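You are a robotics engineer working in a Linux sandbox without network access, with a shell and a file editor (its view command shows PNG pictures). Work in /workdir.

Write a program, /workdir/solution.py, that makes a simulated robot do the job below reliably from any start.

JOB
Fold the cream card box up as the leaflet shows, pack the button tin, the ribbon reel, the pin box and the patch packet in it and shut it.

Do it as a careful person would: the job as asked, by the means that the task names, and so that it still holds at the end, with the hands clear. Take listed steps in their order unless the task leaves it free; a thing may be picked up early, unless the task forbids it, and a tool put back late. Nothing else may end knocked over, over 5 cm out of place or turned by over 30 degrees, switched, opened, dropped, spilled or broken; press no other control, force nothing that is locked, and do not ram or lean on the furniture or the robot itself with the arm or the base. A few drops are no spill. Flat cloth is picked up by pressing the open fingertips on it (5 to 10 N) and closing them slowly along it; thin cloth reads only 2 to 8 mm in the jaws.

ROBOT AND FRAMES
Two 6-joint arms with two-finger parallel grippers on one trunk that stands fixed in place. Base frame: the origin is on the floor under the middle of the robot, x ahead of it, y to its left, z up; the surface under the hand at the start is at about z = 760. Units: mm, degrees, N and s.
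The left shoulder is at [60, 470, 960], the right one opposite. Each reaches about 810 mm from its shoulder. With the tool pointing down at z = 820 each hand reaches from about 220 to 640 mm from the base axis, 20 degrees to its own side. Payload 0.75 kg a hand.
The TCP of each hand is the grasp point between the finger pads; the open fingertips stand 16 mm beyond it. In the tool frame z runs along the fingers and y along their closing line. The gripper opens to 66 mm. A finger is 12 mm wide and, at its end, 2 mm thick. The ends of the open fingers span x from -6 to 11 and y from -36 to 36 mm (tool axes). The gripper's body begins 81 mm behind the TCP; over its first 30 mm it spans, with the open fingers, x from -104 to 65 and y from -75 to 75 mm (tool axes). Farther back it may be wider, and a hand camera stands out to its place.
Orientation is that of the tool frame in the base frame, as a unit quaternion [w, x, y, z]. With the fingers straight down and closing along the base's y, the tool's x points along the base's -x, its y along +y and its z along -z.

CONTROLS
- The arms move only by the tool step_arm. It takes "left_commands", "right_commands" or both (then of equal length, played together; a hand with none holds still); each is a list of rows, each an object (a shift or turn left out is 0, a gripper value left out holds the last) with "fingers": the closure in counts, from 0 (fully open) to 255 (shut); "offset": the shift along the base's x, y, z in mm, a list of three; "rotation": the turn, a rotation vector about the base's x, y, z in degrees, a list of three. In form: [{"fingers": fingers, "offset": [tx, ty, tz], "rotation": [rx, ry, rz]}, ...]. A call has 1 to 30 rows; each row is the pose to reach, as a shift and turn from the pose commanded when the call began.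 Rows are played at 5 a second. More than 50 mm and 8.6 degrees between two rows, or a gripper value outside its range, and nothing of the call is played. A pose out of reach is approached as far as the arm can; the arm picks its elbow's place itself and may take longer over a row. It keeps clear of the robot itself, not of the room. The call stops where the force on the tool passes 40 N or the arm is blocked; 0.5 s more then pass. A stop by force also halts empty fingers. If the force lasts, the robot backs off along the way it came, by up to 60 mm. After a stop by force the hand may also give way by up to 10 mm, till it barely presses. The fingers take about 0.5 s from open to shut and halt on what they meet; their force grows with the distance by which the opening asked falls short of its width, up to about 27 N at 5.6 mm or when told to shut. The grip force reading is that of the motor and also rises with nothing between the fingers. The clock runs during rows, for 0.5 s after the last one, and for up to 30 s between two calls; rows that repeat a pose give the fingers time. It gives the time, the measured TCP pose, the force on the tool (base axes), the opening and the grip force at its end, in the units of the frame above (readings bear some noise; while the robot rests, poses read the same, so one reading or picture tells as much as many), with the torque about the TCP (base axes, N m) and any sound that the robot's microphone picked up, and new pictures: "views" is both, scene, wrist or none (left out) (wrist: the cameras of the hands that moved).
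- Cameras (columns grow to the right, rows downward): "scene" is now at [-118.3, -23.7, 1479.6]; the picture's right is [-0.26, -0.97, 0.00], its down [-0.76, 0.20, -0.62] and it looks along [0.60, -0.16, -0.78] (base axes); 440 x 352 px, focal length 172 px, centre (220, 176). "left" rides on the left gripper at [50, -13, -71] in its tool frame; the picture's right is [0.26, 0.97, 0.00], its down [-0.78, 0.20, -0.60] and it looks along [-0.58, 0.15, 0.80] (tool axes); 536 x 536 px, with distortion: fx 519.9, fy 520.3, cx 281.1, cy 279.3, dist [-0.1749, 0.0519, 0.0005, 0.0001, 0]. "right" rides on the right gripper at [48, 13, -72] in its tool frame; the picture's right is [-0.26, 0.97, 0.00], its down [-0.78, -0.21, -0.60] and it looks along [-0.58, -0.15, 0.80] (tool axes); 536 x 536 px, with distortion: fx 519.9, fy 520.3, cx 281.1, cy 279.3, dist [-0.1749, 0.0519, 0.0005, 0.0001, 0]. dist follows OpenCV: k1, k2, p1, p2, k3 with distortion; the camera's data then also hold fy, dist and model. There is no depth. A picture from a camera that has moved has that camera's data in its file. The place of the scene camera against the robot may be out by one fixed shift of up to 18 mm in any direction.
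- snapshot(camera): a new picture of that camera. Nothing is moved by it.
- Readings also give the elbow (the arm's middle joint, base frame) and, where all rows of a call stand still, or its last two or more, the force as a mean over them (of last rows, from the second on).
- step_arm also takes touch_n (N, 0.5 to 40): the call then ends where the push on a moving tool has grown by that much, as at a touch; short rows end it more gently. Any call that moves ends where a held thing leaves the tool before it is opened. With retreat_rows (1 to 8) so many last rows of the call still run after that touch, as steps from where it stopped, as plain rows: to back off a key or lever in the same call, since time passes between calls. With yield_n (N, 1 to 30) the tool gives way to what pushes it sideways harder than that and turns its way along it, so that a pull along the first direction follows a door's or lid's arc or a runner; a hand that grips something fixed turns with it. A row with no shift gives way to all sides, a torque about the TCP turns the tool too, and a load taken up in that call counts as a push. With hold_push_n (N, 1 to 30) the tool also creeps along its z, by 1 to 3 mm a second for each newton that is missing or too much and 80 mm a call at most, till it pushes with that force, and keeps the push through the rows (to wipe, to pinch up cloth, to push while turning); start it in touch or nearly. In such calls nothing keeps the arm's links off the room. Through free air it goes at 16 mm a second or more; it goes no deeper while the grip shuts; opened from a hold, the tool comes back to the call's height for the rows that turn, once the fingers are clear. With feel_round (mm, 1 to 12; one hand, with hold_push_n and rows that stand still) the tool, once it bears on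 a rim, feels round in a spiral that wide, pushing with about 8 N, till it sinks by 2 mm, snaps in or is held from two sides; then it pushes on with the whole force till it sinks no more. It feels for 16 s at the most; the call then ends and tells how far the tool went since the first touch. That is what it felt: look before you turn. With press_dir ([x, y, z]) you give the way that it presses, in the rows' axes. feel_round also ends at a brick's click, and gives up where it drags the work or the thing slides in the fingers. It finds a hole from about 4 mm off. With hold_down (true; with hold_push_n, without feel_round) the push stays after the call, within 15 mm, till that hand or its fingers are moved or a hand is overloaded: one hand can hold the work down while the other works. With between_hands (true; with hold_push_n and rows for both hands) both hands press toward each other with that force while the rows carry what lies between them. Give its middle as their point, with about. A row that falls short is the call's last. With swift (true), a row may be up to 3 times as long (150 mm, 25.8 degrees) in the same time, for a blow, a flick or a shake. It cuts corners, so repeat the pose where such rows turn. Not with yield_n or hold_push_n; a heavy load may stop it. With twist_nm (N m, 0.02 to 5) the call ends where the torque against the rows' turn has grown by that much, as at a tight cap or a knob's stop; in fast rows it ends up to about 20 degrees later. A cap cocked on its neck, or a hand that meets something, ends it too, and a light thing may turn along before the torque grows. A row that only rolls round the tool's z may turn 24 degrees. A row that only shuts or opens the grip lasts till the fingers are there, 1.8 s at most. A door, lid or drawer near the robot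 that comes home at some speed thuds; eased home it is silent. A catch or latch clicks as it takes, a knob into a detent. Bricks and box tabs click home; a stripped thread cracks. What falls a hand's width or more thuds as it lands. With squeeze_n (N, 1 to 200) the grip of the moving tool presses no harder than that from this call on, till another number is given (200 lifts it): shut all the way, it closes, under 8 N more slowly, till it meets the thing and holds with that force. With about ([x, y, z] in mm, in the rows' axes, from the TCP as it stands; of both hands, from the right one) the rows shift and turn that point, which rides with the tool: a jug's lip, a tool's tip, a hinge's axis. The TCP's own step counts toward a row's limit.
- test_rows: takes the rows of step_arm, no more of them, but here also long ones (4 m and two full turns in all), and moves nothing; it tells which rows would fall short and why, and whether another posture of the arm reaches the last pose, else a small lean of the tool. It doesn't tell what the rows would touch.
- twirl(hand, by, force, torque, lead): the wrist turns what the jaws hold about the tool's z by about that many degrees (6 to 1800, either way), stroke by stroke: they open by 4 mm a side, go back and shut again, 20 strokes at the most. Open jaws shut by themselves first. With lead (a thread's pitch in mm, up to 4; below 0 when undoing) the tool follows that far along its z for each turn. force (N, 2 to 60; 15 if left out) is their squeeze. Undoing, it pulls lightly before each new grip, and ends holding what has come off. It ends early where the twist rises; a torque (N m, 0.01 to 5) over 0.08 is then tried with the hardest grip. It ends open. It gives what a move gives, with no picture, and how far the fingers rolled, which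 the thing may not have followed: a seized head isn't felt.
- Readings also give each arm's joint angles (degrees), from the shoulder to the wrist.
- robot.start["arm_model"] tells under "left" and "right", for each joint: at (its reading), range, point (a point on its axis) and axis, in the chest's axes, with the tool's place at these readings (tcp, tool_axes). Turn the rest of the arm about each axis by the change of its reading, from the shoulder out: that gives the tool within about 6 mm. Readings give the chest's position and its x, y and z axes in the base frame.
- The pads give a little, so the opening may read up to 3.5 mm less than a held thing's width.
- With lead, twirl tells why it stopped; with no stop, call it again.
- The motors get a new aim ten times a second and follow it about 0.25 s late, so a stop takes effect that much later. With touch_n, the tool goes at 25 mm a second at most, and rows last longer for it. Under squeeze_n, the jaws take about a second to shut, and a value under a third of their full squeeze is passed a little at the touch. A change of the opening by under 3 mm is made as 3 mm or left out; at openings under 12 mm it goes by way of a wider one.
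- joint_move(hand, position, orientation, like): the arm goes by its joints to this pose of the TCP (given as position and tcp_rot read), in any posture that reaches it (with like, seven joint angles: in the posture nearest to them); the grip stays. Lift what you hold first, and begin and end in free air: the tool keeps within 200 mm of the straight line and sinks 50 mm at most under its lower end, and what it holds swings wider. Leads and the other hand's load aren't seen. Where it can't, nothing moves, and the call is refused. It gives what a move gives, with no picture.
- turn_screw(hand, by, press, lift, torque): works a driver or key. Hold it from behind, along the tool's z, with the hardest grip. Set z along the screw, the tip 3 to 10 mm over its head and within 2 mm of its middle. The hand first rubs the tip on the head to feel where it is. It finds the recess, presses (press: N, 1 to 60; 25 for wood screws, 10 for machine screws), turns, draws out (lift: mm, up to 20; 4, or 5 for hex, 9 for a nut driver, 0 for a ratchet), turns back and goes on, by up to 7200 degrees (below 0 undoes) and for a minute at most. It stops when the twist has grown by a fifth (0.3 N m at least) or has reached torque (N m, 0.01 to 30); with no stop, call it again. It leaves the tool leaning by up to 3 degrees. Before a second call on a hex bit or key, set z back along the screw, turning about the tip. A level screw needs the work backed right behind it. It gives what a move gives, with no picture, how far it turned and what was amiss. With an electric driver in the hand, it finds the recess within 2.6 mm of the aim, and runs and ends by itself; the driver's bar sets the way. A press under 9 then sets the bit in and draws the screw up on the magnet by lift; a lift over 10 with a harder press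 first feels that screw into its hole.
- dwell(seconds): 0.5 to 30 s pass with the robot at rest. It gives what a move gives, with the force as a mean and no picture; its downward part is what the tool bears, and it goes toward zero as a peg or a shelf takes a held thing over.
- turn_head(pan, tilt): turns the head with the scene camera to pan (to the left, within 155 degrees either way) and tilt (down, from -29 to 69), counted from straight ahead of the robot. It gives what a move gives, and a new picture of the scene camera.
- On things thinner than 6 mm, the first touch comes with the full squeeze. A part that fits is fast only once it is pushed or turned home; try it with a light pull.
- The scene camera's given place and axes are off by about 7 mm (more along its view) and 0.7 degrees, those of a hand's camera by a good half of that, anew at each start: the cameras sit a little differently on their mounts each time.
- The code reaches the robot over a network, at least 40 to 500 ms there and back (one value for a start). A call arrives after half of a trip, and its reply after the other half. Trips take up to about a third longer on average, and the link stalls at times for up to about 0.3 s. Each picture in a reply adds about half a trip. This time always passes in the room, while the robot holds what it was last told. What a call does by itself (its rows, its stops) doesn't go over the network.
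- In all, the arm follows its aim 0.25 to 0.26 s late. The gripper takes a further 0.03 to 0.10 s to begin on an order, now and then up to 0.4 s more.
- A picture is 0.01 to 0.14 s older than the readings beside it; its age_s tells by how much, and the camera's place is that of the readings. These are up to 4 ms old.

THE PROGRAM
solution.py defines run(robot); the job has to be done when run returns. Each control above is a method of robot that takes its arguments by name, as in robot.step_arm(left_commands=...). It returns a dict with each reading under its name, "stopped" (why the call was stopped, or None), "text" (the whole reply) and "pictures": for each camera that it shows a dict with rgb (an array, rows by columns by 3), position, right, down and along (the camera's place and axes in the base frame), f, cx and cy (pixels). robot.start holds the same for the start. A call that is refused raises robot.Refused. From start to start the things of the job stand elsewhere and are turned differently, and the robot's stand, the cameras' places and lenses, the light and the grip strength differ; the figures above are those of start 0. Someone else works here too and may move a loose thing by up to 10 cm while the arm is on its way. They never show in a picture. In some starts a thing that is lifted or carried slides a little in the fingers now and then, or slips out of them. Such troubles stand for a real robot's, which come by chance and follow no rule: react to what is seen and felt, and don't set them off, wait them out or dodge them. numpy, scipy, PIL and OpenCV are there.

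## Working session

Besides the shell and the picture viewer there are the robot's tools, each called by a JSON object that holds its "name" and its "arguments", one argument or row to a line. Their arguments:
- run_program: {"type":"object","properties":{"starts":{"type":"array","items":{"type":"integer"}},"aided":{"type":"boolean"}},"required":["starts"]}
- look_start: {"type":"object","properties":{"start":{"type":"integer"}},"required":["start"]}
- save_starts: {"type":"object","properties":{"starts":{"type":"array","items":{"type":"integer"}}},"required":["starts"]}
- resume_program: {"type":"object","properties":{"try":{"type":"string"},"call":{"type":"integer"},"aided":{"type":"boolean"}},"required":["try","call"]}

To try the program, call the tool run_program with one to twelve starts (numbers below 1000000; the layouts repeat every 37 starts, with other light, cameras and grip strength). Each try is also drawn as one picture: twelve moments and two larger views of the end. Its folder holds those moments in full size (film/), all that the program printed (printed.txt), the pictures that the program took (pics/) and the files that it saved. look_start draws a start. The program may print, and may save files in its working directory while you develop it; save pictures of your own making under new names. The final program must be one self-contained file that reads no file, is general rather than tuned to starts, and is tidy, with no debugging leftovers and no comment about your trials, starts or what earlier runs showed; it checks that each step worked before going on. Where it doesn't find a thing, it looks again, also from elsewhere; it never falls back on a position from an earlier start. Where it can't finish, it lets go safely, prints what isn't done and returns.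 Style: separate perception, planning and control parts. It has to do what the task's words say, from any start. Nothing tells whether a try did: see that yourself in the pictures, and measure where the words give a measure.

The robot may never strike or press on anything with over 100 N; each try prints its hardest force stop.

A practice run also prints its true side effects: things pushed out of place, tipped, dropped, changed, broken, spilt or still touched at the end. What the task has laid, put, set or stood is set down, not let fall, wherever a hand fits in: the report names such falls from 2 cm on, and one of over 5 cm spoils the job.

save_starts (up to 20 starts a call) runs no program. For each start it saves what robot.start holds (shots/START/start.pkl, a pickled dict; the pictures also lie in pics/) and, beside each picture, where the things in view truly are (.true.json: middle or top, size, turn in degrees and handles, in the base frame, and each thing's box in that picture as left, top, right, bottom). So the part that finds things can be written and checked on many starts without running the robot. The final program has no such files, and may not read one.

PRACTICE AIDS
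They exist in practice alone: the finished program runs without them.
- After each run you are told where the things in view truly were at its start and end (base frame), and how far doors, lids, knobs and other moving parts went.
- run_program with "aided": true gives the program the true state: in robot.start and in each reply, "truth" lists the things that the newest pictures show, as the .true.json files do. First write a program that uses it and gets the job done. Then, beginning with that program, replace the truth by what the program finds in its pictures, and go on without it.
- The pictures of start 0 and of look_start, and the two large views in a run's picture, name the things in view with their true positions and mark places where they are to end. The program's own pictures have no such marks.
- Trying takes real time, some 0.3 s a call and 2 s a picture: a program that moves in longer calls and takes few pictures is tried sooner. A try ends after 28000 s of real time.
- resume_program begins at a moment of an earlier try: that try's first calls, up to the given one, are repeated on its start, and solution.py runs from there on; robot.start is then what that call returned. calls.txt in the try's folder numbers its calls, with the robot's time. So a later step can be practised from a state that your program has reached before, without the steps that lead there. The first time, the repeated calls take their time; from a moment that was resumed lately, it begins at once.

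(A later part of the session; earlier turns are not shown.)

```bash
cd /workdir; cat src/d_control.py
```

```text
# ======================================================================================
# Control
# ======================================================================================

class Link:
    """The robot, and its newest reply."""

    def __init__(self, robot):
        self.robot = robot
        self.reply = robot.start
        self.clicks = 0
        self.hands = []

    def call(self, control, **arguments):
        reply = getattr(self.robot, control)(**arguments)
        if 'left_position' in reply:
            self.reply = reply
        self.clicks += sum(line.count('click') for line in re.findall('heard.*', reply['text']))
        return reply

    def picture(self, camera):
        return self.call('snapshot', camera=camera)['pictures'][camera]


class Hand:
    """Moves one soft arm along true poses: its orders allow for sag, friction and the push that is wanted."""

    def __init__(self, link, side, room):
        self.link, self.side, self.room, self.arm = link, side, room, Arm(side)
        self.q = self.joints()  # what the arm is meant to be at
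        self.gap = OPEN
        self.push = np.zeros(3)
        self.slack = np.zeros(6)  # at which end of its friction each joint stands
        self.bias = np.zeros(6)
        self.ordered = forward(side, self.q - SAG * weight_torques(joint_frames(side, self.q)))
        self.in_step = False  # whether the robot's commanded pose is known to be self.ordered
        link.hands.append(self)

    def reading(self, name):
        return self.link.reply[self.side + '_' + name]

    def read_pose(self):
        w, x, y, z = self.reading('tcp_rot')
        return pose(Rotation.from_quat((x, y, z, w)).as_matrix(), self.reading('position'))

    def joints(self):
        return inverse(self.side, self.read_pose())

    def now(self):
        return self.arm.tool(self.joints())

    def aim(self):
        return self.arm.tool(self.q)

    def opening(self):
        return self.reading('finger_gap')

    def force(self):
        return np.array(self.link.reply.get(self.side + '_mean force', self.reading('wrist_force')))

    def error(self):
        return apply(self.now(), TIP) - apply(self.aim(), TIP)

    def order(self, q):
        """The pose to command so that the joints come to q and the fingertips push with self.push."""
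        chain = joint_frames(self.side, q)
        weight, load = weight_torques(chain), torques(chain, apply(chain[-1], TIP), self.push)
        loaded = 1.7 * np.clip(load / 4, -1, 1)
        self.slack = np.clip(self.slack + 5 * (q - self.q) + np.clip(0.15 * load, -0.4, 0.4),
                             np.maximum(loaded, 0) - 1, np.minimum(loaded, 0) + 1)
        self.q = q
        friction = np.array([0.18, 0.2 + 0.085 * abs(weight[1]), 0.33, 0.2, 0.23, 0.15])
        return forward(self.side, q - SAG * weight + COMPLIANCE * load + self.slack * friction + self.bias)

    def row(self, T, gap):
        return {'offset': (T[:3, 3] - self.ordered[:3, 3]).tolist(),
                'rotation': rotvec(T[:3, :3] @ self.ordered[:3, :3].T).tolist(),
                'fingers': float(np.clip((65.9 - gap) / 0.2595, 0, 255)) if gap > 0 else 255.0}

    def send(self, orders, **options):
        """Plays (pose, gap) orders, while another hand keeps up its push.  Tells whether they ran to their end."""
        while orders:
            distance, angle = apart(self.ordered, orders[0][0])
            steps = int(max(distance / 45, angle / 8)) + 1
            orders = [(blend(self.ordered, orders[0][0], k / steps), orders[0][1]) for k in range(1, steps)] + orders
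            played = {self: orders[:30]}
            played.update({other: [(other.order(other.q), other.gap)] * len(played[self])
                           for other in self.link.hands if other is not self and other.push.any()})
            reply = self.link.call('step_arm', **options, **{
                hand.side + '_commands': [hand.row(*order) for order in rows] for hand, rows in played.items()})
            done = len(played[self])
            if 'out of reach' in reply['text']:
                self.in_step = False
            for hand, rows in played.items():
                hand.ordered = rows[-1][0]
            if reply['stopped']:  # a stop sets the commanded pose of both hands to the measured one
                for hand in self.link.hands:
                    hand.ordered, hand.in_step = hand.read_pose(), False
            if reply['stopped'] and 'held thing left' not in reply['stopped']:
                for hand in self.link.hands:
                    hand.q, hand.push, hand.slack, hand.bias = hand.joints(), np.zeros(3), np.zeros(6), np.zeros(6)
                return False
            if reply['stopped']:
                done = int(re.search(r'row (\d+)', reply['stopped']).group(1)) - 1
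            orders = orders[done:]
        return True

    def follow(self, path, speed=6.0, gap=None, hold=0, push=(0, 0, 0), **options):
        """Goes along poses, or (pose, gap) pairs, at speed mm a row, and stays for hold more rows."""
        if gap is not None:
            self.gap = gap
        waypoints, start = [], self.aim()
        for item in path:
            T, end_gap = item if isinstance(item, tuple) else (item, self.gap)
            distance, angle = apart(start, T)
            steps = int(max(distance / speed, angle / min(7.0, 0.6 * speed))) + 1
            waypoints += [(self.arm.joints(blend(start, T, t)), self.gap + t * (end_gap - self.gap))
                          for t in np.arange(1, steps + 1) / steps]
            start, self.gap = T, end_gap
        if any(q is None for q, _ in waypoints):
            raise Unfinished('a pose is out of the %s hand\'s reach' % self.side)
        waypoints += [(waypoints[-1][0] if waypoints else self.q, self.gap)] * hold
        orders = []
        for q, row_gap in waypoints:
            self.push = self.push + np.clip(np.asarray(push, float) - self.push, -3, (3, 3, 6))
            orders.append((self.order(q), row_gap))
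        return self.send(orders, **options)

    def travel(self, T, gap=None, hold=0):
        """A free move along a line in joint space, kept from dipping and from swinging out to the leaflet."""
        start, end = self.q, self.arm.joints(T)
        if end is None:
            raise Unfinished('a pose is out of the %s hand\'s reach' % self.side)
        floor = min(self.aim()[2, 3], T[2, 3])
        allowed = max(self.room.overreach(self.aim()), self.room.overreach(T))
        path, previous = [self.aim()], self.aim()
        for t in np.linspace(0, 1, int(abs(end - start).max() / 2) + 2)[1:]:
            plain = self.arm.tool(start + t * (end - start))
            raised = shift(min(0.0, allowed - self.room.overreach(plain)), 0, max(0.0, floor - plain[2, 3])) @ plain
            here = raised if self.arm.joints(raised) is not None else plain
            distance, angle = apart(path[-1], here)
            if distance > 34 or angle > 6.9:
                path.append(previous)
            previous = here
        if not self.follow(path[1:] + [T], 35, gap, hold):
            raise Unfinished('the %s hand met something on its way' % self.side)
        self.get_in_step()

    def get_in_step(self):
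        """After a stop the commanded pose is uncertain; in free air it can be set anew."""
        if not self.in_step or np.linalg.norm(self.error()) > 10:
            T = self.order(self.q)
            x, y, z, w = Rotation.from_matrix(T[:3, :3]).as_quat().tolist()
            self.link.call('joint_move', hand=self.side, position=T[:3, 3].tolist(), orientation=[w, x, y, z],
                           like=self.reading('joint angles'))
            self.ordered, self.in_step = T, True

    def servo(self, path, speed=3.0, within=1.2, tries=3, limit=28.0, gap=None, hold=0, **options):
        """Follows a path, then leans into what error is left.  Tells whether the hand got there."""
        self.follow(path, speed, gap, hold, **options)
        for _ in range(tries):
            error = np.linalg.norm(self.error())
            if error < within or np.linalg.norm(self.force()) > limit:
                break
            self.bias = self.bias + (self.q - self.joints()) * min(1.0, 5 / error)
            self.follow([], hold=1, **options)
        return np.linalg.norm(self.error()) < 2 * within

    def relax(self):
        """Takes the leaning back."""
        orders, steps = [], int(abs(self.bias).max() / 0.4) + 1
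        if self.bias.any():
            for self.bias in np.linspace(self.bias, np.zeros(6), steps + 1)[1:]:
                orders.append((self.order(self.q), self.gap))
        self.send(orders)

    def trimmed(self, force):
        """The push to ask for next, so that the hand comes to press down with this force."""
        return np.array([*self.push[:2], np.clip(self.push[2] - 0.6 * (force - self.force()[2]), -force - 15, 0)])

    def press(self, force, within=3.0, aside=(0, 0)):
        push = (*aside, min(self.push[2], -0.7 * force))
        for _ in range(5):
            self.follow([], hold=max(2, int(abs(push[2] - self.push[2]) / 3) + 1), push=push)
            if abs(self.force()[2] - force) < within:
                break
            push = self.trimmed(force)

    def ease_off(self, force=0.0):
        self.follow([], hold=int(np.ceil(max(abs(self.push[:2]).max() / 3, (-self.push[2] - force) / 6, 0))),
                    push=(0, 0, -force))

    def stand(self, T, force, gap=OPEN):
        """Sets the fingertips down from above at the pose T, and presses."""
        self.servo([(above(T, 7), gap)], 10, within=1.0, tries=2)
        self.follow([T], 2)
        self.press(force)

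    def over(self, T):
        """The pose straight above T at which the fingertips are clear."""
        return above(T, max(0.0, TABLE + self.room.height - apply(T, TIP)[2]))

    def rise(self):
        """Lets the push go and draws the hand straight up."""
        self.ease_off(min(12.0, -self.push[2]))
        self.follow([above(self.aim(), 7)], 3)
        self.bias = np.zeros(6)
        self.follow([self.over(self.aim())], 18)
        self.get_in_step()

    def look(self):
        picture = self.link.picture(self.side)
        view = View(picture, self.now() @ self.arm.mount())
        view.joints = self.joints()
        view.mask_fingers(self.arm.mount(), self.opening(), 7 if self.arm.calibrated else 32)
        return view


def catch_edge(hand, crease, start, depth, tilt):
    """Closes the outer finger on the panel's edge.  Gives how much farther in than planned the inner one stands."""
    gap = crease.gap(start, depth, tilt)
    hand.follow([(crease.at(tilt, gap + 2, depth), gap + 2)], 1.5, push=hand.push)
    hand.follow([crease.at(tilt, gap, depth)], 5, gap=0, hold=4, push=hand.push, squeeze_n=9)
    return hand.opening() - gap + 1


def bend(hand, crease, start, goal, depth):
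    """One stroke.  Gives the angle that the panel got to; less than planned where it slipped off the finger."""
    tilt, force = -2.8 if start < 12 else 0.0, 23 if depth < 16 else 19
    hand.travel(hand.over(crease.at(0, OPEN, depth - crease.detour)), OPEN)
    if crease.detour:
        hand.follow([crease.at(tilt, OPEN, depth - crease.detour, 8)], 10)
    for tries_left in (2, 1, 0):
        hand.stand(crease.at(tilt, OPEN, depth), force)
        surplus = catch_edge(hand, crease, start, depth, tilt) if start < 32 else 0.0
        nearest, farthest = crease.footing if start < 8 else (-np.inf, np.inf)
        if nearest < depth + surplus < farthest or not tries_left:
            break
        hand.ease_off()
        hand.follow([], gap=OPEN, hold=2)
        if surplus < -10:  # the outer fingertip has slid over the edge
            depth, tilt = depth - 2, tilt - 1.2
        else:
            depth += np.clip(np.clip(depth + surplus, nearest + 2, farthest - 2) - depth - surplus, -4, 4)

    surplus = float(np.clip(surplus, -6, 4))
    gap = crease.gap(start, depth, tilt)
    rows = crease.stroke(start, goal, depth + surplus)
    if start < 12:
        rows = [(start, t, gap + surplus) for t in (-2, -0.5, 1.5)] + rows

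    reached = start
    for part in np.array_split(rows, (len(rows) + 3) // 4) if rows else []:
        riding = start < 32 and part[0][0] - part[0][1] < 38
        path = [(crease.at(t, g - 1, depth), g - (5 if riding else 1)) for _, t, g in part]
        angle, tilt, gap = part[-1]
        ran = hand.follow(path, 6 if riding else 8, path[0][1] if riding else None,
                          push=hand.trimmed(force if angle < 140 else force + 4), squeeze_n=9 if riding else 25)
        if not ran or (riding and hand.opening() < gap - 7):
            break
        reached = angle

    hand.ease_off(8)  # opening the tilted jaws drives the inner fingertip down
    gap = min(OPEN, hand.opening() + 6)
    hand.follow([(crease.at(tilt, gap, depth), gap)], 2, hand.opening(), push=hand.push)
    hand.follow([(crease.at(t, OPEN, depth), OPEN) for t in (min(tilt, 25), 0)], 5, push=hand.push)
    hand.rise()
    return reached


def sweep_ear(hand, rows):
    hand.travel(hand.over(rows[0][0]), OPEN)
    hand.stand(rows[0][0], 23)
    if all(hand.follow([row], 7, push=hand.trimmed(23), squeeze_n=12) for row in rows[1:9]):
        hand.follow([rows[9][0]], gap=0, hold=3, push=hand.push)
        hand.follow(rows[7:3:-1], 4, gap=12, push=(0, 0, -14))
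    hand.follow([], gap=62.0, hold=2)
    hand.rise()


def drag(hand, path):
    """Takes the box by a wall and draws it over the table.  Tells whether the jaws held the card."""
    hand.travel(hand.over(path[0]), 34.0)
    hand.follow(path[:1], 9)
    hand.follow([], gap=0, hold=6, squeeze_n=25)
    held = hand.reading('grasp_force') > 10 and hand.opening() < 8
    if held:
        hand.servo(path[1:], 7, within=2.0, tries=2)
        hand.relax()
    hand.follow([], gap=34.0, hold=3)
    hand.rise()
    return held


def raise_wall(hand, lift, lay, inward):
    """Stands the front wall up and lays the inner wall over the ears, as far as it goes with ease."""
    hand.travel(drawn_back(lift[0][0], 95), OPEN)
    hand.servo(lift[:1], 10, within=2.0, tries=1)
    hand.servo(lift[1:], 4, within=2.0, limit=14, push=3 * inward)
    for step in lay:
        hand.servo([step], within=2.0, limit=14, tries=2, squeeze_n=16)
        if hand.force()[2] > 16 or hand.reading('grasp_force') > 8:
            break


def swing_down(hand, path):
    hand.follow([(hand.over(path[0][0]), path[0][1])], 15)
    hand.servo(path[:1], 8, tries=2)
    for step in path[1:]:
        hand.servo([step], within=2.5, limit=24, tries=2, squeeze_n=20)


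def press_top(presser, press, holder, inward):
    """Presses on the top of the front wall while the other hand's jaws work the tabs over their slots.

    Tells whether they were heard to click.
    """
    clicks = presser.link.clicks
    presser.relax()
    presser.follow([drawn_back(presser.aim(), 70)], 8)
    presser.travel(press[0], 0.0)
    presser.servo(press[1:2], 5, tries=2)
    presser.follow(press[2:], 2)
    for force in (26, 29, 31, 33, 34):
        holder.follow([], gap=13.0, hold=2)
        if presser.link.clicks >= clicks + 2:
            break
        presser.press(force, within=2.0, aside=0.4 * force * inward[:2])
        holder.follow([], gap=0.0, hold=5, squeeze_n=20)
    holder.follow([], gap=34.0, hold=2)
    holder.relax()
    holder.rise()
    presser.rise()
    return presser.link.clicks > clicks


def pinch_corner(hand, rows):
    hand.travel(hand.over(rows[0][0]), OPEN)
    hand.servo(rows[:1], 10, within=2.0, tries=1)
    hand.follow(rows[1:4], 5, squeeze_n=25)
    hand.follow(rows[4:], 3, hold=3)
    hand.follow(rows[3:0:-1], 6)
    hand.rise()


def grip_card(hand, T, approach=70):
    """Comes along the fingers to a wall or flap and shuts the jaws on it.  Tells whether they hold card."""
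    hand.travel(drawn_back(T, approach), 36.0)
    hand.servo([T], 8, within=1.5, tries=2)
    hand.follow([], gap=0.0, hold=6, squeeze_n=27)
    return hand.reading('grasp_force') > 10 and hand.opening() < 8


def let_go(hand, length=70):
    """Takes the push back, opens the jaws and draws them off along the fingers."""
    hand.ease_off()
    hand.relax()
    hand.follow([], gap=36.0 if hand.reading('grasp_force') > 5 and hand.opening() > 1 else None, hold=3)
    hand.follow([drawn_back(hand.aim(), length)], 10)
    hand.get_in_step()


def lower(hand, T):
    """Goes straight down to a pose, stage by stage.  Tells whether the way was free."""
    for height in (46, 26, 6):
        if hand.aim()[2, 3] > T[2, 3] + height:
            hand.follow([above(T, height)], 7)
            if hand.error()[2] > 12:
                return False
    hand.servo([], within=1.0, tries=2, limit=14)
    hand.follow([T], 2, hold=1)
    return hand.error()[2] < 12


def holding(hand, hold):
    return abs(hand.opening() - hold.width + 1) < 5 and hand.reading('grasp_force') > 3


def take(hand, hold, thing):
    """Grips a thing from above and lifts it.  Tells whether it came along."""
    T = hold.on(thing)
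    hand.servo([(above(T, 50), hold.wide)], 10, tries=1)
    if lower(hand, T):
        hand.follow([], gap=0.0, hold=8, squeeze_n=14)
    if not holding(hand, hold):
        hand.follow([], gap=hold.wide, hold=3)
    hand.relax()
    hand.follow([above(T, 8)], 3)
    hand.follow([above(T, hold.LIFT)], 10)
    return hand.gap == 0 and holding(hand, hold)


def put(hand, hold, thing):
    """Carries a held thing to its place and sets it down.  Tells whether the hand is rid of it."""
    T = hold.on(thing)
    hand.travel(above(T, hold.LIFT))
    hand.servo([], within=1.5, tries=2)
    if holding(hand, hold) and (lower(hand, T) or not holding(hand, hold)):
        hand.follow([above(T, -1.5)], 2, hold=1)
        hand.follow([], gap=hold.narrow, hold=3)
        hand.follow([above(T, 26)], 5)
    hand.relax()
    hand.follow([above(T, hold.LIFT)], 10)
    return hand.gap > 0 or not holding(hand, hold)


def release(hand):
    """Takes the push back, sets down what the jaws carry, loosens them and rises."""
    hand.ease_off()
    hand.relax()
    if hand.gap == 0 and hand.opening() > 15:
        lower(hand, above(hand.aim(), SHELF + 5 - apply(hand.aim(), TIP)[2]))
    if hand.reading('grasp_force') > 3 and hand.opening() > 1:
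        hand.follow([], gap=min(OPEN, hand.opening() + 12), hold=3)
    hand.rise()
```

```bash
cd /workdir; cat src/c_planning.py
```

```text
# ======================================================================================
# Planning
# ======================================================================================

HULL = np.array([(x, y, -81) for x in (-104, 65) for y in (-75, 75)]
                + [(x, y, 17) for x in (-6, 11) for y in (-36, 36)] + [(0, 0, -200)], float)


class Room:
    """Where a hand may go freely: over the things on the table and short of the leaflet."""

    def __init__(self):
        self.leaflet_x = 550.0
        self.height = 88.0  # over the table
        self.fence_y = np.inf  # beyond it, the left hand is at work

    def overreach(self, T):
        """How far a hand at T stands out toward the leaflet."""
        x, _, z = (apply(T, HULL) - (0, 0, TABLE)).T
        return max(0.0, np.minimum(x - self.leaflet_x - 0.25 * z, 3 * (320 - z)).max())

    def allows(self, T):
        _, y, z = apply(T, HULL).T
        return z.min() > TABLE + self.height and y.max() < self.fence_y and not self.overreach(T) and T[0, 3] > 240


def viewpoint(arm, R, target, distance):
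    """The tool pose of orientation R whose camera looks at a point from that far."""
    camera = R @ arm.mount()[:3, :3]
    return pose(camera, target - camera[:, 2] * distance) @ inv(arm.mount())


def viewpoints(arm, room, target, distances, pitches=(0, 20), rolls=(0,), turn=30):
    """All the tool poses, with their joint angles, from which a hand can well look at a point."""
    found = []
    for yaw, pitch, roll, distance in itertools.product(range(-180, 180, turn), pitches, rolls, distances):
        T = viewpoint(arm, rot('z', yaw) @ rot('y', pitch) @ rot('x', roll) @ DOWN, target, distance)
        if room.allows(T) and arm.ease(T) > 8 and abs(arm.joints(T)[3]) < 85:
            found.append((T, arm.joints(T)))
    return found


def slant(box, name, camera):
    """How far a camera is from looking along a panel.  From far off that line, two angles look alike."""
    parent, middle, outward, _ = PANELS[name]
    x, y, z = apply(inv(box.pose @ panel_frames(box.angles)[parent]), camera[:3, 3]) - (*middle, 0)
    out = np.dot((x, y), outward)
    return abs(bearing((out, z)) - min(box.angles[name], 40)) * min(1.0, np.hypot(out, z) / 150)


def view_cost(box, camera, panels):
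    """How ill a camera's place suits the telling of some panels' angles.  The lid shows best aslant from the side."""
    along = box.pose[:3, :3].T @ camera[:3, 2]
    return sum(500 * (1 - abs(along[0])) if name == 'lid' else 6 * max(0.0, slant(box, name, camera) - 62)
               for name in panels)


def calibration_tour(arm, room, box, targets, q, count):
    """Viewpoints in postures as unlike as may be, in a short order that begins with a distant one."""
    rim = SAMPLES[(SAMPLES[:, 5] < 0) & (SAMPLES[:, 6] < 0), 1:3]
    rim = apply(box.pose, np.c_[rim, np.zeros(len(rim))])

    def telling(T):
        camera = T @ arm.mount()
        x, y, z = apply(inv(camera), rim).T
        return camera[2, 2] < -0.62 and np.sum((abs(y) < 0.5 * z) & (abs(x) < np.where(y < -0.2 * z, 0.5, 0.3) * z)) > 85

    found = [(T, joints, distance) for target in targets for distance in (270, 330, 400)
             for T, joints in viewpoints(arm, room, box.point(*target, 0), [distance], (-20, 5, 30), (-35, 0, 35))
             if abs(joints[5]) < 150 and joints[4] > 24 and telling(T)]
    if len(found) < count:
        raise Unfinished('the %s hand cannot get a view of the box' % arm.side)
    marks = np.array([np.r_[joints * (1.5, 1, 1, 1.2, 1, 0.6), distance / 6] for _, joints, distance in found])
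    chosen = [int(np.argmin([abs(joints - q).sum() - 2 * distance for _, joints, distance in found]))]
    while len(chosen) < count:
        chosen.append(int(np.linalg.norm(marks[:, None] - marks[chosen], axis=2).min(1).argmax()))
    order = [chosen.pop(0)]
    while chosen:
        order.append(chosen.pop(int(abs(marks[chosen, :6] - marks[order[-1], :6]).max(1).argmin())))
    return [found[k][0] for k in order]


def easiest(arm, options, path_of, cost=lambda option: 0.0):
    """Of several ways to do a thing, the one that the arm does with most ease."""
    rated = [(arm.ease(*path_of(option)), option) for option in options]
    rated = [(min(ease, 14) - cost(option), option) for ease, option in rated if ease > 0]
    if not rated:
        raise Unfinished('the %s hand does not reach' % arm.side)
    return max(rated, key=lambda pair: pair[0])[1]


class Crease:
    """A crease that lies on the table, seen in section: u runs outward from it, z up.

    It is bent in strokes: one fingertip stands on the card at a depth inside the crease and holds it down,
    while the hand tilts about that fingertip and closes, so that the other finger carries the panel over.
    """
    RELIEF = 0.12  # how the inner faces of the fingers draw back from their tips

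    def __init__(self, box, name, flip=False, lean=0.0, along=0.0):
        _, middle, outward, outline = PANELS[name]
        self.out = box.pose[:3, :3] @ (*outward, 0)
        self.axis = np.cross(self.out, (0, 0, 1))
        self.origin = box.point(*middle, 0) + along * self.axis
        self.upright = box.facing(rot('z', (90 if outward[0] else 0) + (180 if flip else 0)))
        self.sign = np.sign(self.upright[:, 1] @ self.out)
        self.name, self.lean = name, lean
        self.most_tilt = 50.0 if name in ('front', 'inner') else 45.0
        self.links = [(max((np.array(outline) - middle) @ outward), 0.0)]  # lengths, and bends before them
        self.first_depth, self.footing = OPEN, (0.8, 20.0)  # for the first stroke: where to aim, and where to stand
        self.detour = 0.0  # how far outside its place the hand comes down
        if name == 'inner':  # on the strip between the two creases, or the wrong one gives
            self.links, self.first_depth, self.footing = [(49.1, 0.0)], 7.0, (1.2, 5.4)
        elif name == 'front':
            self.links = [(51.1, 0.0), (6.7, box.angles['top']), (3.0, box.angles['inner'])]
            self.first_depth, self.footing, self.detour = 5.5, (-np.inf, np.inf), 16.0

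    def at(self, tilt, gap, depth, lift=0.0):
        """The tool pose with the inner fingertip on the card."""
        R = rot(self.axis, tilt) @ rot(self.out, self.lean * np.clip(tilt / 22, 0, 1)) @ self.upright
        corner = -4.9 * np.sign((rot(self.out, self.lean) @ self.upright)[2, 0]) if self.lean else 0.0
        return tip_pose(R, self.origin - depth * self.out + (0, 0, CARD + lift), -self.sign * gap / 2, corner)

    def extent(self):
        """Poses that span what strokes ask of the arm."""
        return [self.at(tilt, OPEN - 1.2 * tilt, 8 + 0.7 * tilt) for tilt in np.linspace(0, self.most_tilt, 6)]

    def face(self, angle, side=1):
        """Points (u, z) along the outer face of the bent panel, or with side -1 its inner face."""
        start, points = np.array([0, CARD / 2]), []
        for length, bend in self.links:
            angle += bend
            points.append(start + np.outer(np.linspace(0, length, 100), heading(angle))
                          + side * CARD / 2 * heading(angle - 90))
            start = start + length * heading(angle)
        return np.vstack(points)

    def from_tip(self, angle, depth, tilt, side=1):
        """That face along the closing line and up the fingers, counted from the inner fingertip."""
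        points = self.face(angle, side) - (-depth, CARD - 1)
        return points @ heading(tilt), points @ heading(tilt + 90)

    def gap(self, angle, depth, tilt):
        """The opening at which the outer finger touches the panel."""
        across, up = self.from_tip(angle, depth, tilt)
        return max((across - self.RELIEF * up)[up > (-3.5 if angle < 90 else 0)], default=0.0)

    def depth(self, angle):
        """How far inside the crease the inner fingertip can stand while the outer one clears the panel."""
        margin = 7.0 if angle < 15 else 5.0 if angle < 45 else 6.5
        return float(min(OPEN - margin - self.face(angle)[:, 0].max(), sum(length for length, _ in self.links) + 4,
                         self.first_depth if angle < 8 else OPEN))

    def stroke(self, start, goal, depth):
        """Rows of (angle, tilt, gap).  First the panel's edge rides on the outer finger, later its tip pushes."""
        across, up = self.from_tip(start, depth, 0)
        edge = int(np.argmax(across)) if start < 60 else -1
        rows = []
        for angle in np.r_[np.arange(start + 5, goal - 2, 5.0), goal]:
            points = self.face(angle) - (-depth, CARD - 1)
            ride = bearing(points[edge]) - np.degrees(np.arcsin(min(1, up[edge] / np.linalg.norm(points[edge]))))
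            push = bearing(points[-35])
            tilt = ride if angle < 75 else push if angle > 130 else max(ride, min(push, angle - 55))
            tilt = min(tilt, self.most_tilt)
            inner_across, inner_up = self.from_tip(angle, depth, tilt, -1)
            room = min((inner_across + self.RELIEF * inner_up)[inner_up > 3], default=99.0)
            if (ride > self.most_tilt and angle - tilt < 52) or room < 0.5:
                break
            rows.append((angle, tilt, self.gap(angle, depth, tilt)))
        return rows


def plan_crease(arm, box, name):
    options = [Crease(box, name, flip, lean) for lean in (0, 9, -9, 16, -16) for flip in (False, True)]
    return easiest(arm, options, Crease.extent,
                   lambda crease: 0.5 * abs(crease.lean) + 0.01 * abs(arm.joints(crease.at(0, OPEN, 8))[5]))


def plan_ear(arm, box, sx, sy):
    """Poses and gaps for an ear: one fingertip stands in the corner of the floor, the other sweeps round it.

    The standing finger also keeps the side from leaning in, which would dig the ear into the card under it.
    """
    sweep = ((42, 66), (58, 66), (76, 66), (92, 66), (106, 62), (115, 50), (119, 36), (120, 22), (120, 12), (120, 4))

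    def path(flip):
        rows = []
        for angle, gap in sweep:
            R = rot('z', bearing(heading(angle) * (sx, sy))) @ rot('y', -5 if gap > 30 else -8)
            R = box.facing(R @ rot('z', 90 if flip else -90))
            rows.append((tip_pose(R, box.point(85 * sx, 53 * sy, CARD), gap / 2 if flip else -gap / 2), gap))
        return rows

    return easiest(arm, (path(False), path(True)), lambda rows: [T for T, _ in rows],
                   lambda rows: 0.02 * abs(arm.joints(rows[3][0])[5]))


def plan_shift(arm, box, places, sides=(-1, 1)):
    """A side wall, and poses with the jaws across it: where it stands, and with the box at each of the places."""
    def path(option):
        sx, y, turn = option
        R = rot('z', turn) @ DOWN
        lean = 32 * heading(min(90.0, box.angles[signed('side', sx)]))[0]
        return ([box.pose @ tip_pose(R, (sx * (96.5 + lean), y, 33))]
                + [on_table(*place) @ tip_pose(R, (sx * 96.5, y, 35)) for place in places])

    options = [(sx, y, turn) for sx in sides if box.angles[signed('side', sx)] > 60
               for y in (0, -20, 20) for turn in (90, -90)]
    best = easiest(arm, options, path, lambda option: 0.05 * abs(option[1]) + 0.02 * abs(arm.joints(path(option)[0])[5]))
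    return signed('side', best[0]), path(best)


def across(box, x, rear, front, turn=0.0, lean=0.0):
    """Pose and gap with the fingertips at two points (y, z) of the box's section at x."""
    line, middle = np.subtract(front, rear), np.add(front, rear) / 2
    R = box.facing(rot('x', bearing(line)) @ rot('y', lean) @ rot('z', turn))
    return tip_pose(R, box.point(x, *middle)), float(np.linalg.norm(line))


def section(name, y, out=0.0, **angles):
    """Where the line y of the flat blank comes to lie, as (y, z), on the outer face of its panel."""
    return apply(panel_frames(angles)[name], (0, y, -out))[1:]


def on_hem(slope, radius):
    """A point on the inner wall's upper face while that hangs from the upright front wall at a slope."""
    return section('inner', 149.3 + radius, front=90, top=20, inner=70 + slope)


def lowest(path):
    """How near the body of the hand comes to the table."""
    return min(apply(T, HULL[:4])[:, 2].min() for T in path) - TABLE


def clearance(A, B):
    """The distance between the bodies of two hands."""
    low, high = np.array([-104, -75, -135]), np.array([65, 75, -81])
    grid = np.array(list(itertools.product(*np.linspace(low, high, 5).T)))
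    beyond_box = [np.maximum(low - p, p - high) for p in (apply(inv(A) @ B, grid), apply(inv(B) @ A, grid))]
    return min((np.linalg.norm(np.maximum(d, 0), axis=1) + np.minimum(d.max(1), 0)).min() for d in beyond_box)


def plan_wall(arm, box, others):
    """For the left hand, from the front: raising the wall, and laying the inner wall over."""
    def paths(option):
        tilt, lean, turn = option
        start = box.angles['front'] - 18
        points = [section('front', 91.5 + np.interp(angle, (55, 90), (36, 46)), front=angle)
                  for angle in np.linspace(start, 90, 8)]
        points = [(y, max(z, 11.0)) for y, z in points]
        lift = [across(box, -62, point + OPEN * heading(132), point, turn, lean)
                for point in np.array([(points[0][0] + 28, points[0][1])] + points)]
        lay = []
        for slope, radius in ((-20, 30), (-5, 30), (8, 30), (20, 30), (30, 29), (42, 25), (52, 24)):
            point, down = on_hem(slope, radius), np.interp(slope, (-15, 25), (48, tilt))
            lay.append(across(box, -62, point, (94, point[1] - (94 - point[0]) * np.tan(np.radians(down))), turn, lean))
        return lift, lay

    def poses(option):
        return [T for path in paths(option) for T, _ in path]

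    def cost(option):
        near = min(clearance(A, B) for A in poses(option)[-4::3] for B in others)
        return (0.1 * (abs(option[1]) + option[0]) + 0.2 * abs(wrap(option[2], 180))
                + max(0.0, 34 - lowest(poses(option))) + 0.5 * max(0.0, 12 - near))

    return paths(easiest(arm, itertools.product((32, 39, 46), (0, 10, -10), (0, 180, 168, -168)), poses, cost))


def plan_press(arm, box, other, q):
    """For the left hand: its shut fingers come down aslant across the top of the front wall."""
    def path(option):
        tilt, yaw, turn = option
        R = box.facing(rot('z', yaw) @ rot('x', -tilt) @ rot('z', turn))
        return [tip_pose(R, box.point(-50, 79, z)) for z in (90, 64, 56)]

    def cost(option):
        return (max(0.0, 34 - lowest(path(option))) + 0.5 * max(0.0, 30 - clearance(path(option)[-1], other))
                + 0.02 * abs(arm.joints(path(option)[0]) - q).max())

    return path(easiest(arm, itertools.product((40, 48), (30, 45), range(-180, 180, 30)), path, cost))


def plan_tuck(box):
    """For the right hand, astride the front wall: the inner fingertip swings the inner wall down to it."""
    points = [on_hem(-5, 40) + (0, 12)] + [on_hem(slope, 41) for slope in (5, 20, 35, 50, 62, 74)] + [(83, 19)]
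    return [across(box, 58, (y, z), (np.interp(z, (25, 50), (94, 101)), z), 0, 12) for y, z in points]


def plan_corner(arm, box, sx):
    """Poses and gaps in which the jaws, astride a back ear and its side, pinch the ear well in."""
    spans = (((-27, -30), (27, 8)), ((-33, -8), (24, 20)), ((-32, 10), (14, 27)),
             ((-25, 23), (4, 31)), ((-16, 30), (1.5, 33)), ((-10, 32), (1.5, 33)))

    def path(turn):
        rows = []
        for span in spans:
            inner, outer = [np.array([sx * (96.5 + out), forward - 88.4, 28]) for out, forward in span]
            R = box.facing(rot('z', bearing(outer - inner) + turn))
            rows.append((tip_pose(R, box.point(*(inner + outer) / 2)), min(OPEN, np.linalg.norm(outer - inner))))
        return rows

    return easiest(arm, (path(90), path(-90)), lambda rows: [T for T, _ in rows],
                   lambda rows: 0.02 * abs(arm.joints(rows[2][0])[5]))


def plan_anchor(arm, box, height):
    """For the left hand: its fingertips, aslant from the front, at that height on the near side."""
    def path(option):
        tilt, turn, y = option
        T = tip_pose(box.facing(rot('x', -tilt) @ rot('z', turn)), box.point(-96.8, y, height))
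        return [drawn_back(T, 90), T]

    return path(easiest(arm, itertools.product((40, 46, 52), (90, -90), (36, 46)), path,
                        lambda option: 0.5 * (option[0] + option[2]) + max(0.0, 25 - lowest(path(option)))))


def plan_raise(arm, box):
    """For the right hand, holding the flap: poses that stand the back wall and the lid up, and let them back."""
    def path(option):
        turn, end = option
        poses = []
        for back in (box.angles['back'], 8, 16, 26, 40, 55, 68, 80, 55, 30):
            flap = np.interp(back, (0, 80), (box.angles['flap'], end))
            frame = box.pose @ panel_frames({'back': back, 'flap': flap})['flap']
            poses.append(frame @ tip_pose(rot('x', 90) @ rot('z', turn) @ DOWN, (0, -345, CARD / 2)))
        return poses

    return path(easiest(arm, itertools.product((0, 180), (58, 48, 38)), path, lambda option: -0.1 * option[1]))


def finger_room(T, gap, points):
    """How far the nearest of some points is from the fingers and the body of a hand."""
    x, y, z = apply(inv(T), points).T
    up, out = TIP[2] - z, abs(y) - gap / 2
    finger = np.max([abs(x - TIP[0]) - 4.9 - 0.41 * up, -out, out - 1.3 - 0.43 * up, -up], 0)
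    body = np.max([-104 - x, x - 65, abs(y) - 75, z + 81], 0)
    return min(finger.min(), body.min())


class Hold:
    """A way to hold a thing: turned by yaw about it, and leaning by pitch about the closing line."""
    LIFT = 70.0  # a thing is carried this high

    def __init__(self, thing, yaw, pitch):
        self.yaw, self.width = yaw, thing.size[0 if yaw % 180 == 90 else 1]
        self.tool = tip_pose(rot('z', yaw) @ rot('y', pitch) @ DOWN, (0, 0, 5 + 0.08 * abs(pitch)))
        self.cost = 0.3 * abs(pitch) + 0.5 * (self.width - thing.size[1])
        self.wide, self.narrow = min(OPEN, self.width + 22.0), self.width + 8.0

    def on(self, thing):
        return thing.pose() @ self.tool

    def merit(self, arm, thing, obstacles, gap):
        """How well it suits the arm and the room round a thing; -inf if it can't be done."""
        T = self.on(thing)
        ease = arm.ease(T, above(T, self.LIFT))
        room = finger_room(T, gap, obstacles) if ease > 2 else 0.0
        return min(ease, 10) + 2 * min(room, 6) - self.cost if room > 0.5 else -np.inf


def holds(arm, thing, obstacles):
    """The holds in which an arm can take a thing, the best first."""
    options = [Hold(thing, yaw, pitch) for yaw in range(0, 360, 30 if thing.round else 90)
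               for pitch in (0, 10, -10, 20, -20)]
    rated = [(hold.merit(arm, thing, obstacles, hold.wide), hold) for hold in options]
    return [hold for merit, hold in sorted(rated, key=lambda pair: -pair[0]) if merit > -np.inf]


def spacing(thing, obstacles):
    """How far a thing keeps from other things' outlines."""
    return np.linalg.norm(thing.outline()[:24, None, :2] - obstacles[:, :2], axis=2).min()


def plan_packing(arm, box, thing, others, obstacles):
    """A hold on a thing and its place in the box, corners first; None if the arm can't do it."""
    spots = [(box.point(x, y, 0)[:2], 9 * (x == 0) + 9 * (y == -6) + 0.02 * y) for x in (-35, 0, 35) for y in (-40, -6, 28)]
    spots = [(spot, cost) for spot, cost in spots if all(np.hypot(*(spot - other.place[:2])) > 45 for other in others)]
    for hold in holds(arm, thing, obstacles):
        rated = []
        for (spot, cost), turn in itertools.product(spots, range(0, 360, 90)):
            laid = Thing(thing.name, (*spot, place_of(box.pose)[2] + turn - hold.yaw), thing.size)
            free = spacing(laid, obstacles)
            if free > 4:
                rated.append((hold.merit(arm, laid, obstacles, hold.narrow) + 0.3 * min(free, 10) - cost, laid))
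        merit, laid = max(rated, key=lambda pair: pair[0], default=(-np.inf, None))
        if merit > -np.inf:
            return hold, laid
    return None


def plan_relay(giver, taker, thing, obstacles, nearest_x):
    """A hold on a thing, and a free place for it that both arms reach; None if there is none."""
    spots = np.array(list(itertools.product(np.arange(nearest_x, 500, 8), np.arange(-130, 130, 8))))
    free = np.linalg.norm(spots[:, None] - obstacles[:, :2], axis=2).min(1)
    cost = np.max([np.linalg.norm(spots - shoulder[:2], axis=1) for shoulder in SHOULDER.values()], 0) - 3 * np.minimum(free, 52)
    takes = holds(giver, thing, obstacles)[:8]
    for spot in [spots[k] for k in np.argsort(cost) if free[k] > 38][:25]:
        for turn, hold in itertools.product((0, 180, 30, 210, -30, 150, 60, 240), takes):
            laid = Thing(thing.name, (*spot, bearing(spot - SHOULDER[taker.side][:2]) + turn), thing.size)
            if hold.merit(giver, laid, obstacles, hold.narrow) > -np.inf and holds(taker, laid, obstacles):
                return hold, laid
    return None


def behind(box, total, out=0.0):
    """Pose and gap with a fingertip behind the lid, where the back wall and the lid are bent by a total angle."""
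    back = min(90.0, np.interp(total, (25, 95, 104), (25, 85, 90)))
    dip, radius = np.interp(total, (25, 120, 160), (40, 50, 66)), np.interp(total, (130, 158), (153, 110))
    out += (173 - radius) * np.tan(np.radians(max(0.0, dip + 23 - total))) + 2 * (total < 130)
    point = section('lid', -142.7 - radius, out, back=back, lid=total - back)
    return tip_pose(box.facing(rot('x', 90 - dip)), box.point(0, *point), 9.0), 18.0


def brace(box, total, wide=False):
    """For the right hand: one fingertip on the lid, the other behind the back wall, or if wide still clear of it."""
    angles = {'back': 90, 'lid': total - 90}
    front = section('lid', -193, **angles)
    rear = front - OPEN * heading(172 - total) if wide else section('back', -135, -3.0, **angles)
    return across(box, 0, rear, front)


def plan_flap(arm, box):
    """For the left hand, from the front: one fingertip over the lid's edge, the other on the flap.

    Gives the poses and gaps that bend the flap, and those that lead it in behind the front wall.
    """
    steps = [(box.closure(), flap) for flap in (32, 60, 78, 90, 99)] + [(160, 101), (166, 101), (172, 98)]
    points = [section('flap', -343, back=89.5, lid=down - 89.5, flap=flap) for down, flap in steps]

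    def path(option):
        rise, turn, lean = option
        return [across(box, 0, point + 30 * heading(180 - rise), point, turn, lean) for point in points]

    rows = path(easiest(arm, itertools.product((48, 40), (0, 180, 168, -168), (0, 12, -12)),
                        lambda option: [T for T, _ in path(option)],
                        lambda option: 0.1 * (abs(option[2]) - option[0]) + 0.2 * abs(wrap(option[1], 180))))
    return rows[:5], rows[5:]
```

```bash
cd /workdir; cat dev/shim.py; for s in 0 17 5; do echo "=== $s"; sed -n '/^CK pack/,$p' runs/091_start$s/log.txt | cut -c1-260 | head -40; done
```

```text
# ---------------------------------------------------------------- dev shim
import pickle, os, traceback, copy
np.set_printoptions(precision=1,suppress=True,linewidth=200)
LOG=open('log.txt','w'); NS=[0]; ANG={}; JOB=[None]; TRUE={}; OPT={}
def log(*a): print(*a,file=LOG,flush=True)
SHORT={'left side':'side+','right side':'side-','left front ear':'front ear+','right front ear':'front ear-','left back ear':'back ear+','right back ear':'back ear-','front wall':'front','wall top':'top','inner wall':'inner','back wall':'back','lid':'lid','left lid wing':'wing+','right lid wing':'wing-','lid flap':'flap'}
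ABBR=lambda k:k.replace('front ear','fe').replace('back ear','be').replace('side','s').replace('wing','w')
def absorb(r):
    for t in r.get('truth',[]):
        n=SHORT.get(t['name'].replace('cream card box ',''))
        if n: ANG[n]=t['now']
        if t['name']=='cream card box': TRUE['box']=on_table(*t['centre'][:2],t['yaw']-180); TRUE['tilt']=t['tilt']; TRUE['z']=t['centre'][2]
        if t['name'] in THINGS: TRUE[t['name']]=t
def vec(v,f='%.1f'): return '['+' '.join(f%x for x in v)+']'
def angs(keys=None): return ' '.join('%s=%.0f'%(ABBR(k),v) for k,v in ANG.items() if abs(v)>.5 and (keys is None or k in keys))
_call=Link.call
def call(self,control,**a):
    r=_call(self,control,**a); absorb(r)
    if r.get('stopped') and 'held thing' not in r['stopped']: log('  STOP',r['stopped'][11:30],re.sub('.*limit','',r['stopped'])[:9 if 'limit' in r['stopped'] else 120],'t%.0f'%r['time_s'],' '.join('%s:%d'%(f.name,f.lineno) for f in traceback.extract_stack()[-6:-1] if f.name not in ('send','follow','call')))
    if r.get('time_s',0)>OPT.get('until',1e9): OPT.pop('until'); raise Unfinished('time')
    for l in re.findall('heard.*',r['text']): log('  SOUND',l[:60])
    for l in re.findall('.*out of reach.*',r['text'])[:1]: log('  SHORT',l[:6],l[55:170])
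    return r
Link.call=call
def now(): return JOB[0].link.reply['time_s']
_look=Hand.look; LAST={}
def look(self):
    v=_look(self); NS[0]+=1; j=JOB[0]; LAST['view']=v
    cv2.imwrite('v%03d.png'%NS[0],v.rgb[:,:,::-1]); w=copy.copy(v); w.rgb=w.shade=None; w.free=np.packbits(v.free)
    pickle.dump(dict(view=vars(w),side=self.side,prior=(j.box.pose,dict(j.box.angles),dict(j.box.doubt)),true=(TRUE.get('box'),dict(ANG)),things={k:TRUE.get(k) for k in THINGS},gap=self.opening(),offsets=self.arm.offsets),open('v%03d.pkl'%NS[0],'wb'))
    return v
Hand.look=look
_result=Fit.result
def result(self): LAST['fit']=self; return _result(self)
Fit.result=result
_survey=Job.survey
def survey(self,hand,*a,**k):
    n=NS[0]
    try: _survey(self,hand,*a,**k)
    finally:
        b=self.box; f=LAST.get('fit'); e=place_of(b.pose)-place_of(TRUE['box']) if 'box' in TRUE else place_of(b.pose)
        log(' t%.0f %s v%d%s'%(now(),hand.side[0],NS[0],'(x%d)'%(NS[0]-n) if NS[0]-n>1 else ''),vec(place_of(b.pose),'%.0f'),vec(e,'%.0f'),f and '%.2f/%.0f'%f.agreement(),' '.join('%s=%.0f(%+.0f %.1f)'%(ABBR(k),ANG.get(k,0),b.angles[k]-ANG.get(k,0),f.agreement(k)[0] if f else 0) for k in HINGES if (abs(b.angles[k]-ANG.get(k,0))>4.5 and b.doubt.get(k,1)>0) or k in k_panels(a,k0)) if (k0:=k) is not None else '')
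_survey_lid=Job.survey_lid
def survey_lid(self,*a): _survey_lid(self,*a); log('  closure %.0f'%self.box.closure(),angs(['back','lid','flap']))
Job.survey_lid=survey_lid
def k_panels(a,k): return k.get('panels',a[2] if len(a)>2 else ())
Job.survey=survey
_cal=Job.calibrate
def calibrate(self,hand,*a,**k):
    _cal(self,hand,*a,**k); log(' t%.0f cal'%now(),hand.side,vec(hand.arm.offsets[:12]),vec(place_of(self.box.pose)-place_of(TRUE.get('box',np.eye(4)))))
Job.calibrate=calibrate
_bend=bend
_catch=catch_edge; CATCH=[]
def catch_edge(hand,c,start,depth,tilt):
    r=_catch(hand,c,start,depth,tilt); CATCH.append(depth+r); return r
def bend(hand,c,start,goal,depth,*a):
    del CATCH[:]; r=_bend(hand,c,start,goal,depth,*a); log('  bend %.0f->%.0f d%.0f lean %d'%(start,r,depth,c.lean),vec(CATCH) if CATCH else ''); return r
_lower=lower
def lower(hand,T):
    r=_lower(hand,T)
    if not r: log('  lower blocked at',vec(hand.now()[:3,3]-T[:3,3]),'F',vec(hand.force()))
    return r
_note_things=Job.note_things
def note_things(self,view):
    r=_note_things(self,view)
    log(' t%.0f things v%d'%(now(),NS[0]),' '.join('%s%s%s'%(n.split()[-1],vec(self.things[n].place,'%.0f'),vec(self.things[n].place[:2]-TRUE[n]['centre'][:2],'%.0f') if n in TRUE else '') for n in r)); return r
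Job.note_things=note_things
_take,_put=take,put
def take(hand,hold,thing):
    r=_take(hand,hold,thing); log('  take',thing.name,hand.side[0],hold.yaw,'c%.0f'%hold.cost,r,'g%.1f/%.0f'%(hand.opening(),hand.reading('grasp_force'))); return r
def put(hand,hold,thing):
    r=_put(hand,hold,thing); log('  put',vec(thing.place,'%.0f'),r,'g%.1f'%hand.opening()); return r
def note(hand,tag,keys=None,cams=()):
    for c in cams:
        im=hand.link.picture(c)['rgb']; NS[0]+=1; cv2.imwrite('d%03d_%s_%s.jpg'%(NS[0],tag,c),(255*(im[:,:,::-1]/255.)**.6).astype(np.uint8))
    B=JOB[0].box.pose; C=inv(B)@hand.now(); g=hand.opening()
    log('  ',tag,hand.side[0],vec(apply(C,TIP-[0,g/2,0]),'%.0f'),vec(apply(C,TIP+[0,g/2,0]),'%.0f'),'F',vec(hand.force(),'%.0f'),'g%.1f/%.0f'%(g,hand.reading('grasp_force')),vec(place_of(inv(B)@TRUE['box']),'%.0f') if 'box' in TRUE else '',angs(keys or OPT.get('keys')))
_follow=Hand.follow
def follow(self,path,*a,**k):
    r=_follow(self,path,*a,**k)
    if OPT.get('trace') and (self.push.any() or OPT['trace']>1): note(self,'p%.0f'%self.push[2])
    return r
Hand.follow=follow
_servo=Hand.servo
def servo(self,*a,**k):
    t=OPT.pop('trace',0); r=_servo(self,*a,**k); OPT['trace']=t
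    if t: note(self,'s%.0f'%np.linalg.norm(self.error()),cams=OPT.get('cams',()))
    return r
Hand.servo=servo
def plain(o):
    if type(o).__name__ in ('Hand','Arm','Box','Room','Thing'): return (type(o).__name__,{k:plain(v) for k,v in vars(o).items() if k!='link'},'obj')
    if isinstance(o,dict): return {k:plain(v) for k,v in o.items()}
    return o
def unplain(o,link):
    if isinstance(o,tuple) and len(o)==3 and isinstance(o[2],str) and o[2]=='obj':
        x=object.__new__(globals()[o[0]])
        if o[0]=='Hand': x.__init__(link,o[1]['side'],None)
        if o[0]=='Room': x.__init__()
        vars(x).update({k:unplain(v,link) for k,v in o[1].items()}); return x
    if isinstance(o,dict): return {k:unplain(v,link) for k,v in o.items()}
    return o
def checkpoint(tag):
    j=JOB[0]; t=j.link.call('dwell',seconds=.5)['time_s']
    pickle.dump(dict(tag=tag,t=t,n=NS[0],ANG=ANG,TRUE=TRUE,job={k:plain(v) for k,v in vars(j).items() if k!='link'}),open('ck_%s.pkl'%tag,'wb')); log('CK',tag,t,angs())
def run(robot):
    job=JOB[0]=Job(robot); absorb(robot.start); steps=[s for _,s in job.steps()]; names=[s.__name__ for s in steps]; first=0
    if robot.start['time_s']>0:
        import glob
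        for f in sorted(glob.glob('/workdir/runs/*/ck_*.pkl'),reverse=True):
            d=pickle.load(open(f,'rb'))
            if isinstance(d,dict) and abs(d['t']-robot.start['time_s'])<.051 and np.linalg.norm(forward('right',d['job']['right'][1]['q'])[:3,3]-robot.start['right_position'])<25: break
        else: raise SystemExit('no checkpoint')
        vars(job).update({k:unplain(v,job.link) for k,v in d['job'].items()}); ANG.update(d['ANG']); TRUE.update(d['TRUE']); NS[0]=d['n']; job.left.room=job.right.room=job.room; job.link.hands=[job.left,job.right]; log('RESUME',f)
        job.things={n:t if isinstance(t,Thing) else Thing(n,(*t,place_of(job.tray)[2])) for n,t in job.things.items()}
        if job.box.angles['front']>80 and job.box.doubt.get('front',0)>0: job.box=job.box.but(TUCKED)
        first=names.index(d['tag'])+1 if d['tag'] in names else len(names); OPT['from']=d['tag']
    try:
        if 'setup' in globals(): setup(job)
        for s in steps[first:]:
            if OPT.get('before')==s.__name__: break
            s(); checkpoint(s.__name__)
        if 'extra' in globals(): extra(job)
    except Exception as e:
        log('FAIL',repr(e),[(f.name,f.lineno) for f in traceback.extract_tb(e.__traceback__)][1:]); print('FAIL',e)
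    if 'extra' not in globals(): job.finish()
    log('END',now(),angs())
=== 0
CK pack 1753.0 s-=90 front=90 fe-=90 top=80 inner=99 back=25 s+=89 be-=93 fe+=90 w-=97 lid=-1 be+=92 flap=49 w+=100
 t1762 l v92 [385 -209 -3] [-0 9 1] 0.74/552 flap=49(+5 0.7)
 t1782 r v93 [388 -209 -4] [3 9 0] 0.64/376 flap=49(+6 0.0)
 t1837 l v94 [381 -206 -4] [-1 8 1] 0.68/308 
 t1906 r v95 [392 -169 -5] [0 14 1] 0.72/350 be+=88(+5 0.0) be-=90(+6 0.2) back=50(-5 0.8) lid=53(+6 0.8)
  closure 103 back=50 lid=53 flap=30
 t1936 r v96 [387 -215 -3] [2 13 2] 0.71/250 s-=90(+9 0.7) be+=88(+5 0.0) be-=90(+6 0.0)
 t1947 l v97 [383 -220 -3] [-2 8 2] 0.70/524 be-=90(+5 0.5)
 t1968 r v98 [387 -217 -4] [2 12 0] 0.72/118 be-=90(+5 0.0)
 t2030 l v101(x3) [387 -217 -4] [3 -83 -7] 0.72/118 lid=56(+11 0.8)
FAIL Unfinished('the box is not seen as it should be') [('shut', 2123), ('lead_flap', 2081), ('survey', 2192), ('survey', 1759)]
END 2050.9 s-=92 front=90 fe-=90 top=80 inner=99 back=53 s+=92 be-=93 fe+=90 w-=97 lid=56 be+=92 flap=30 w+=100
=== 17
CK pack 2081.0 inner=91 top=88 fe-=90 front=89 s-=91 fe+=90 be-=93 back=27 w-=98 be+=93 s+=91 w+=100 lid=-1 flap=45
 t2088 l v96 [387 -215 -5] [-1 7 0] 0.76/544 
 t2108 r v97 [389 -214 -4] [1 8 1] 0.72/379 
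 t2163 l v98 [387 -209 -5] [-1 8 0] 0.76/306 
 t2239 r v99 [389 -202 -2] [1 8 1] 0.71/304 be-=89(+6 1.0) flap=21(+23 0.7)
  closure 105 back=50 lid=55 flap=21
 t2285 l v101(x2) [389 -202 -2] [-5 -97 -1] 0.71/304 lid=58(+9 0.5) flap=21(+23 0.7)
FAIL Unfinished('the box is not seen as it should be') [('shut', 2123), ('lead_flap', 2081), ('survey', 2192), ('survey', 1759)]
END 2306.0 inner=91 top=88 fe-=90 front=89 s-=91 fe+=90 be-=93 back=54 w-=98 be+=93 s+=91 w+=100 lid=58 flap=21
=== 5
CK pack 2086.5 s-=89 fe-=90 front=89 top=86 inner=93 be-=93 back=25 s+=89 fe+=90 w-=100 lid=-1 flap=54 be+=92 w+=102
 t2094 l v96 [388 -216 -5] [-5 8 0] 0.76/542 
 t2115 r v97 [387 -218 -5] [-5 6 0] 0.69/418 
 t2172 l v98 [382 -228 -5] [-8 -10 1] 0.58/310 flap=50(+13 0.8)
 t2236 r v99 [389 -202 -8] [-6 6 1] 0.68/256 flap=13(+33 0.1)
  closure 104 back=50 lid=55 flap=13
 t2267 r v100 [388 -219 -4] [-9 4 0] 0.59/252 flap=13(+24 0.9)
 t2280 l v101 [392 -215 -4] [-5 8 0] 0.77/522 flap=13(+24 0.0)
 t2298 r v102 [387 -218 -4] [-11 6 -0] 0.76/155 flap=13(+24 0.0)
 t2344 l v103 [398 -185 -1] [-9 -18 1] 0.48/264 be+=105(-16 0.0) be-=109(-19 0.0) lid=63(-5 0.3) w+=108(-8 0.0) w-=107(-7 0.4) flap=13(+40 0.1)
 t2411 r v104 [402 -146 -3] [-8 7 0] 0.60/272 flap=13(+43 0.1)
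  closure 111 back=54 lid=58 flap=13
 t2459 l v106(x2) [404 -158 -5] [-15 -105 -1] 0.48/256 flap=13(+12 0.6)
 t2522 r v107 [409 -46 -4] [-10 7 0] 0.67/208 lid=57(+7 0.2) flap=13(+47 0.0)
  closure 116 back=52 lid=57 flap=13
  STOP row 30 (right hand)  at 40 N  t2548 servo:2239 servo:1443
  STOP row 22 (right hand)  at 42 N  t2553 shut:2122 brace_lid:2068
 t2576 l v108 [426 -8 -3] [-11 9 0] 0.58/262 be+=125(-36 0.0) be-=129(-36 0.2) lid=65(-5 0.4) w+=118(-16 0.0) w-=116(-7 0.4) flap=28(+26 0.3)
 t2639 r v109 [420 0 -3] [-9 8 1] 0.56/278 be+=101(-12 0.0) be-=102(-9 0.0) back=55(-6 0.4) flap=3(+51 0.0)
  closure 114 back=55 lid=65 flap=3
FAIL Unfinished('the lid does not stay down') [('shut', 2130)]
END 2664.4 s-=92 fe-=90 front=90 top=86 inner=93 be-=102 back=55 s+=92 fe+=90 w-=100 lid=65 flap=3 be+=101 w+=102
```

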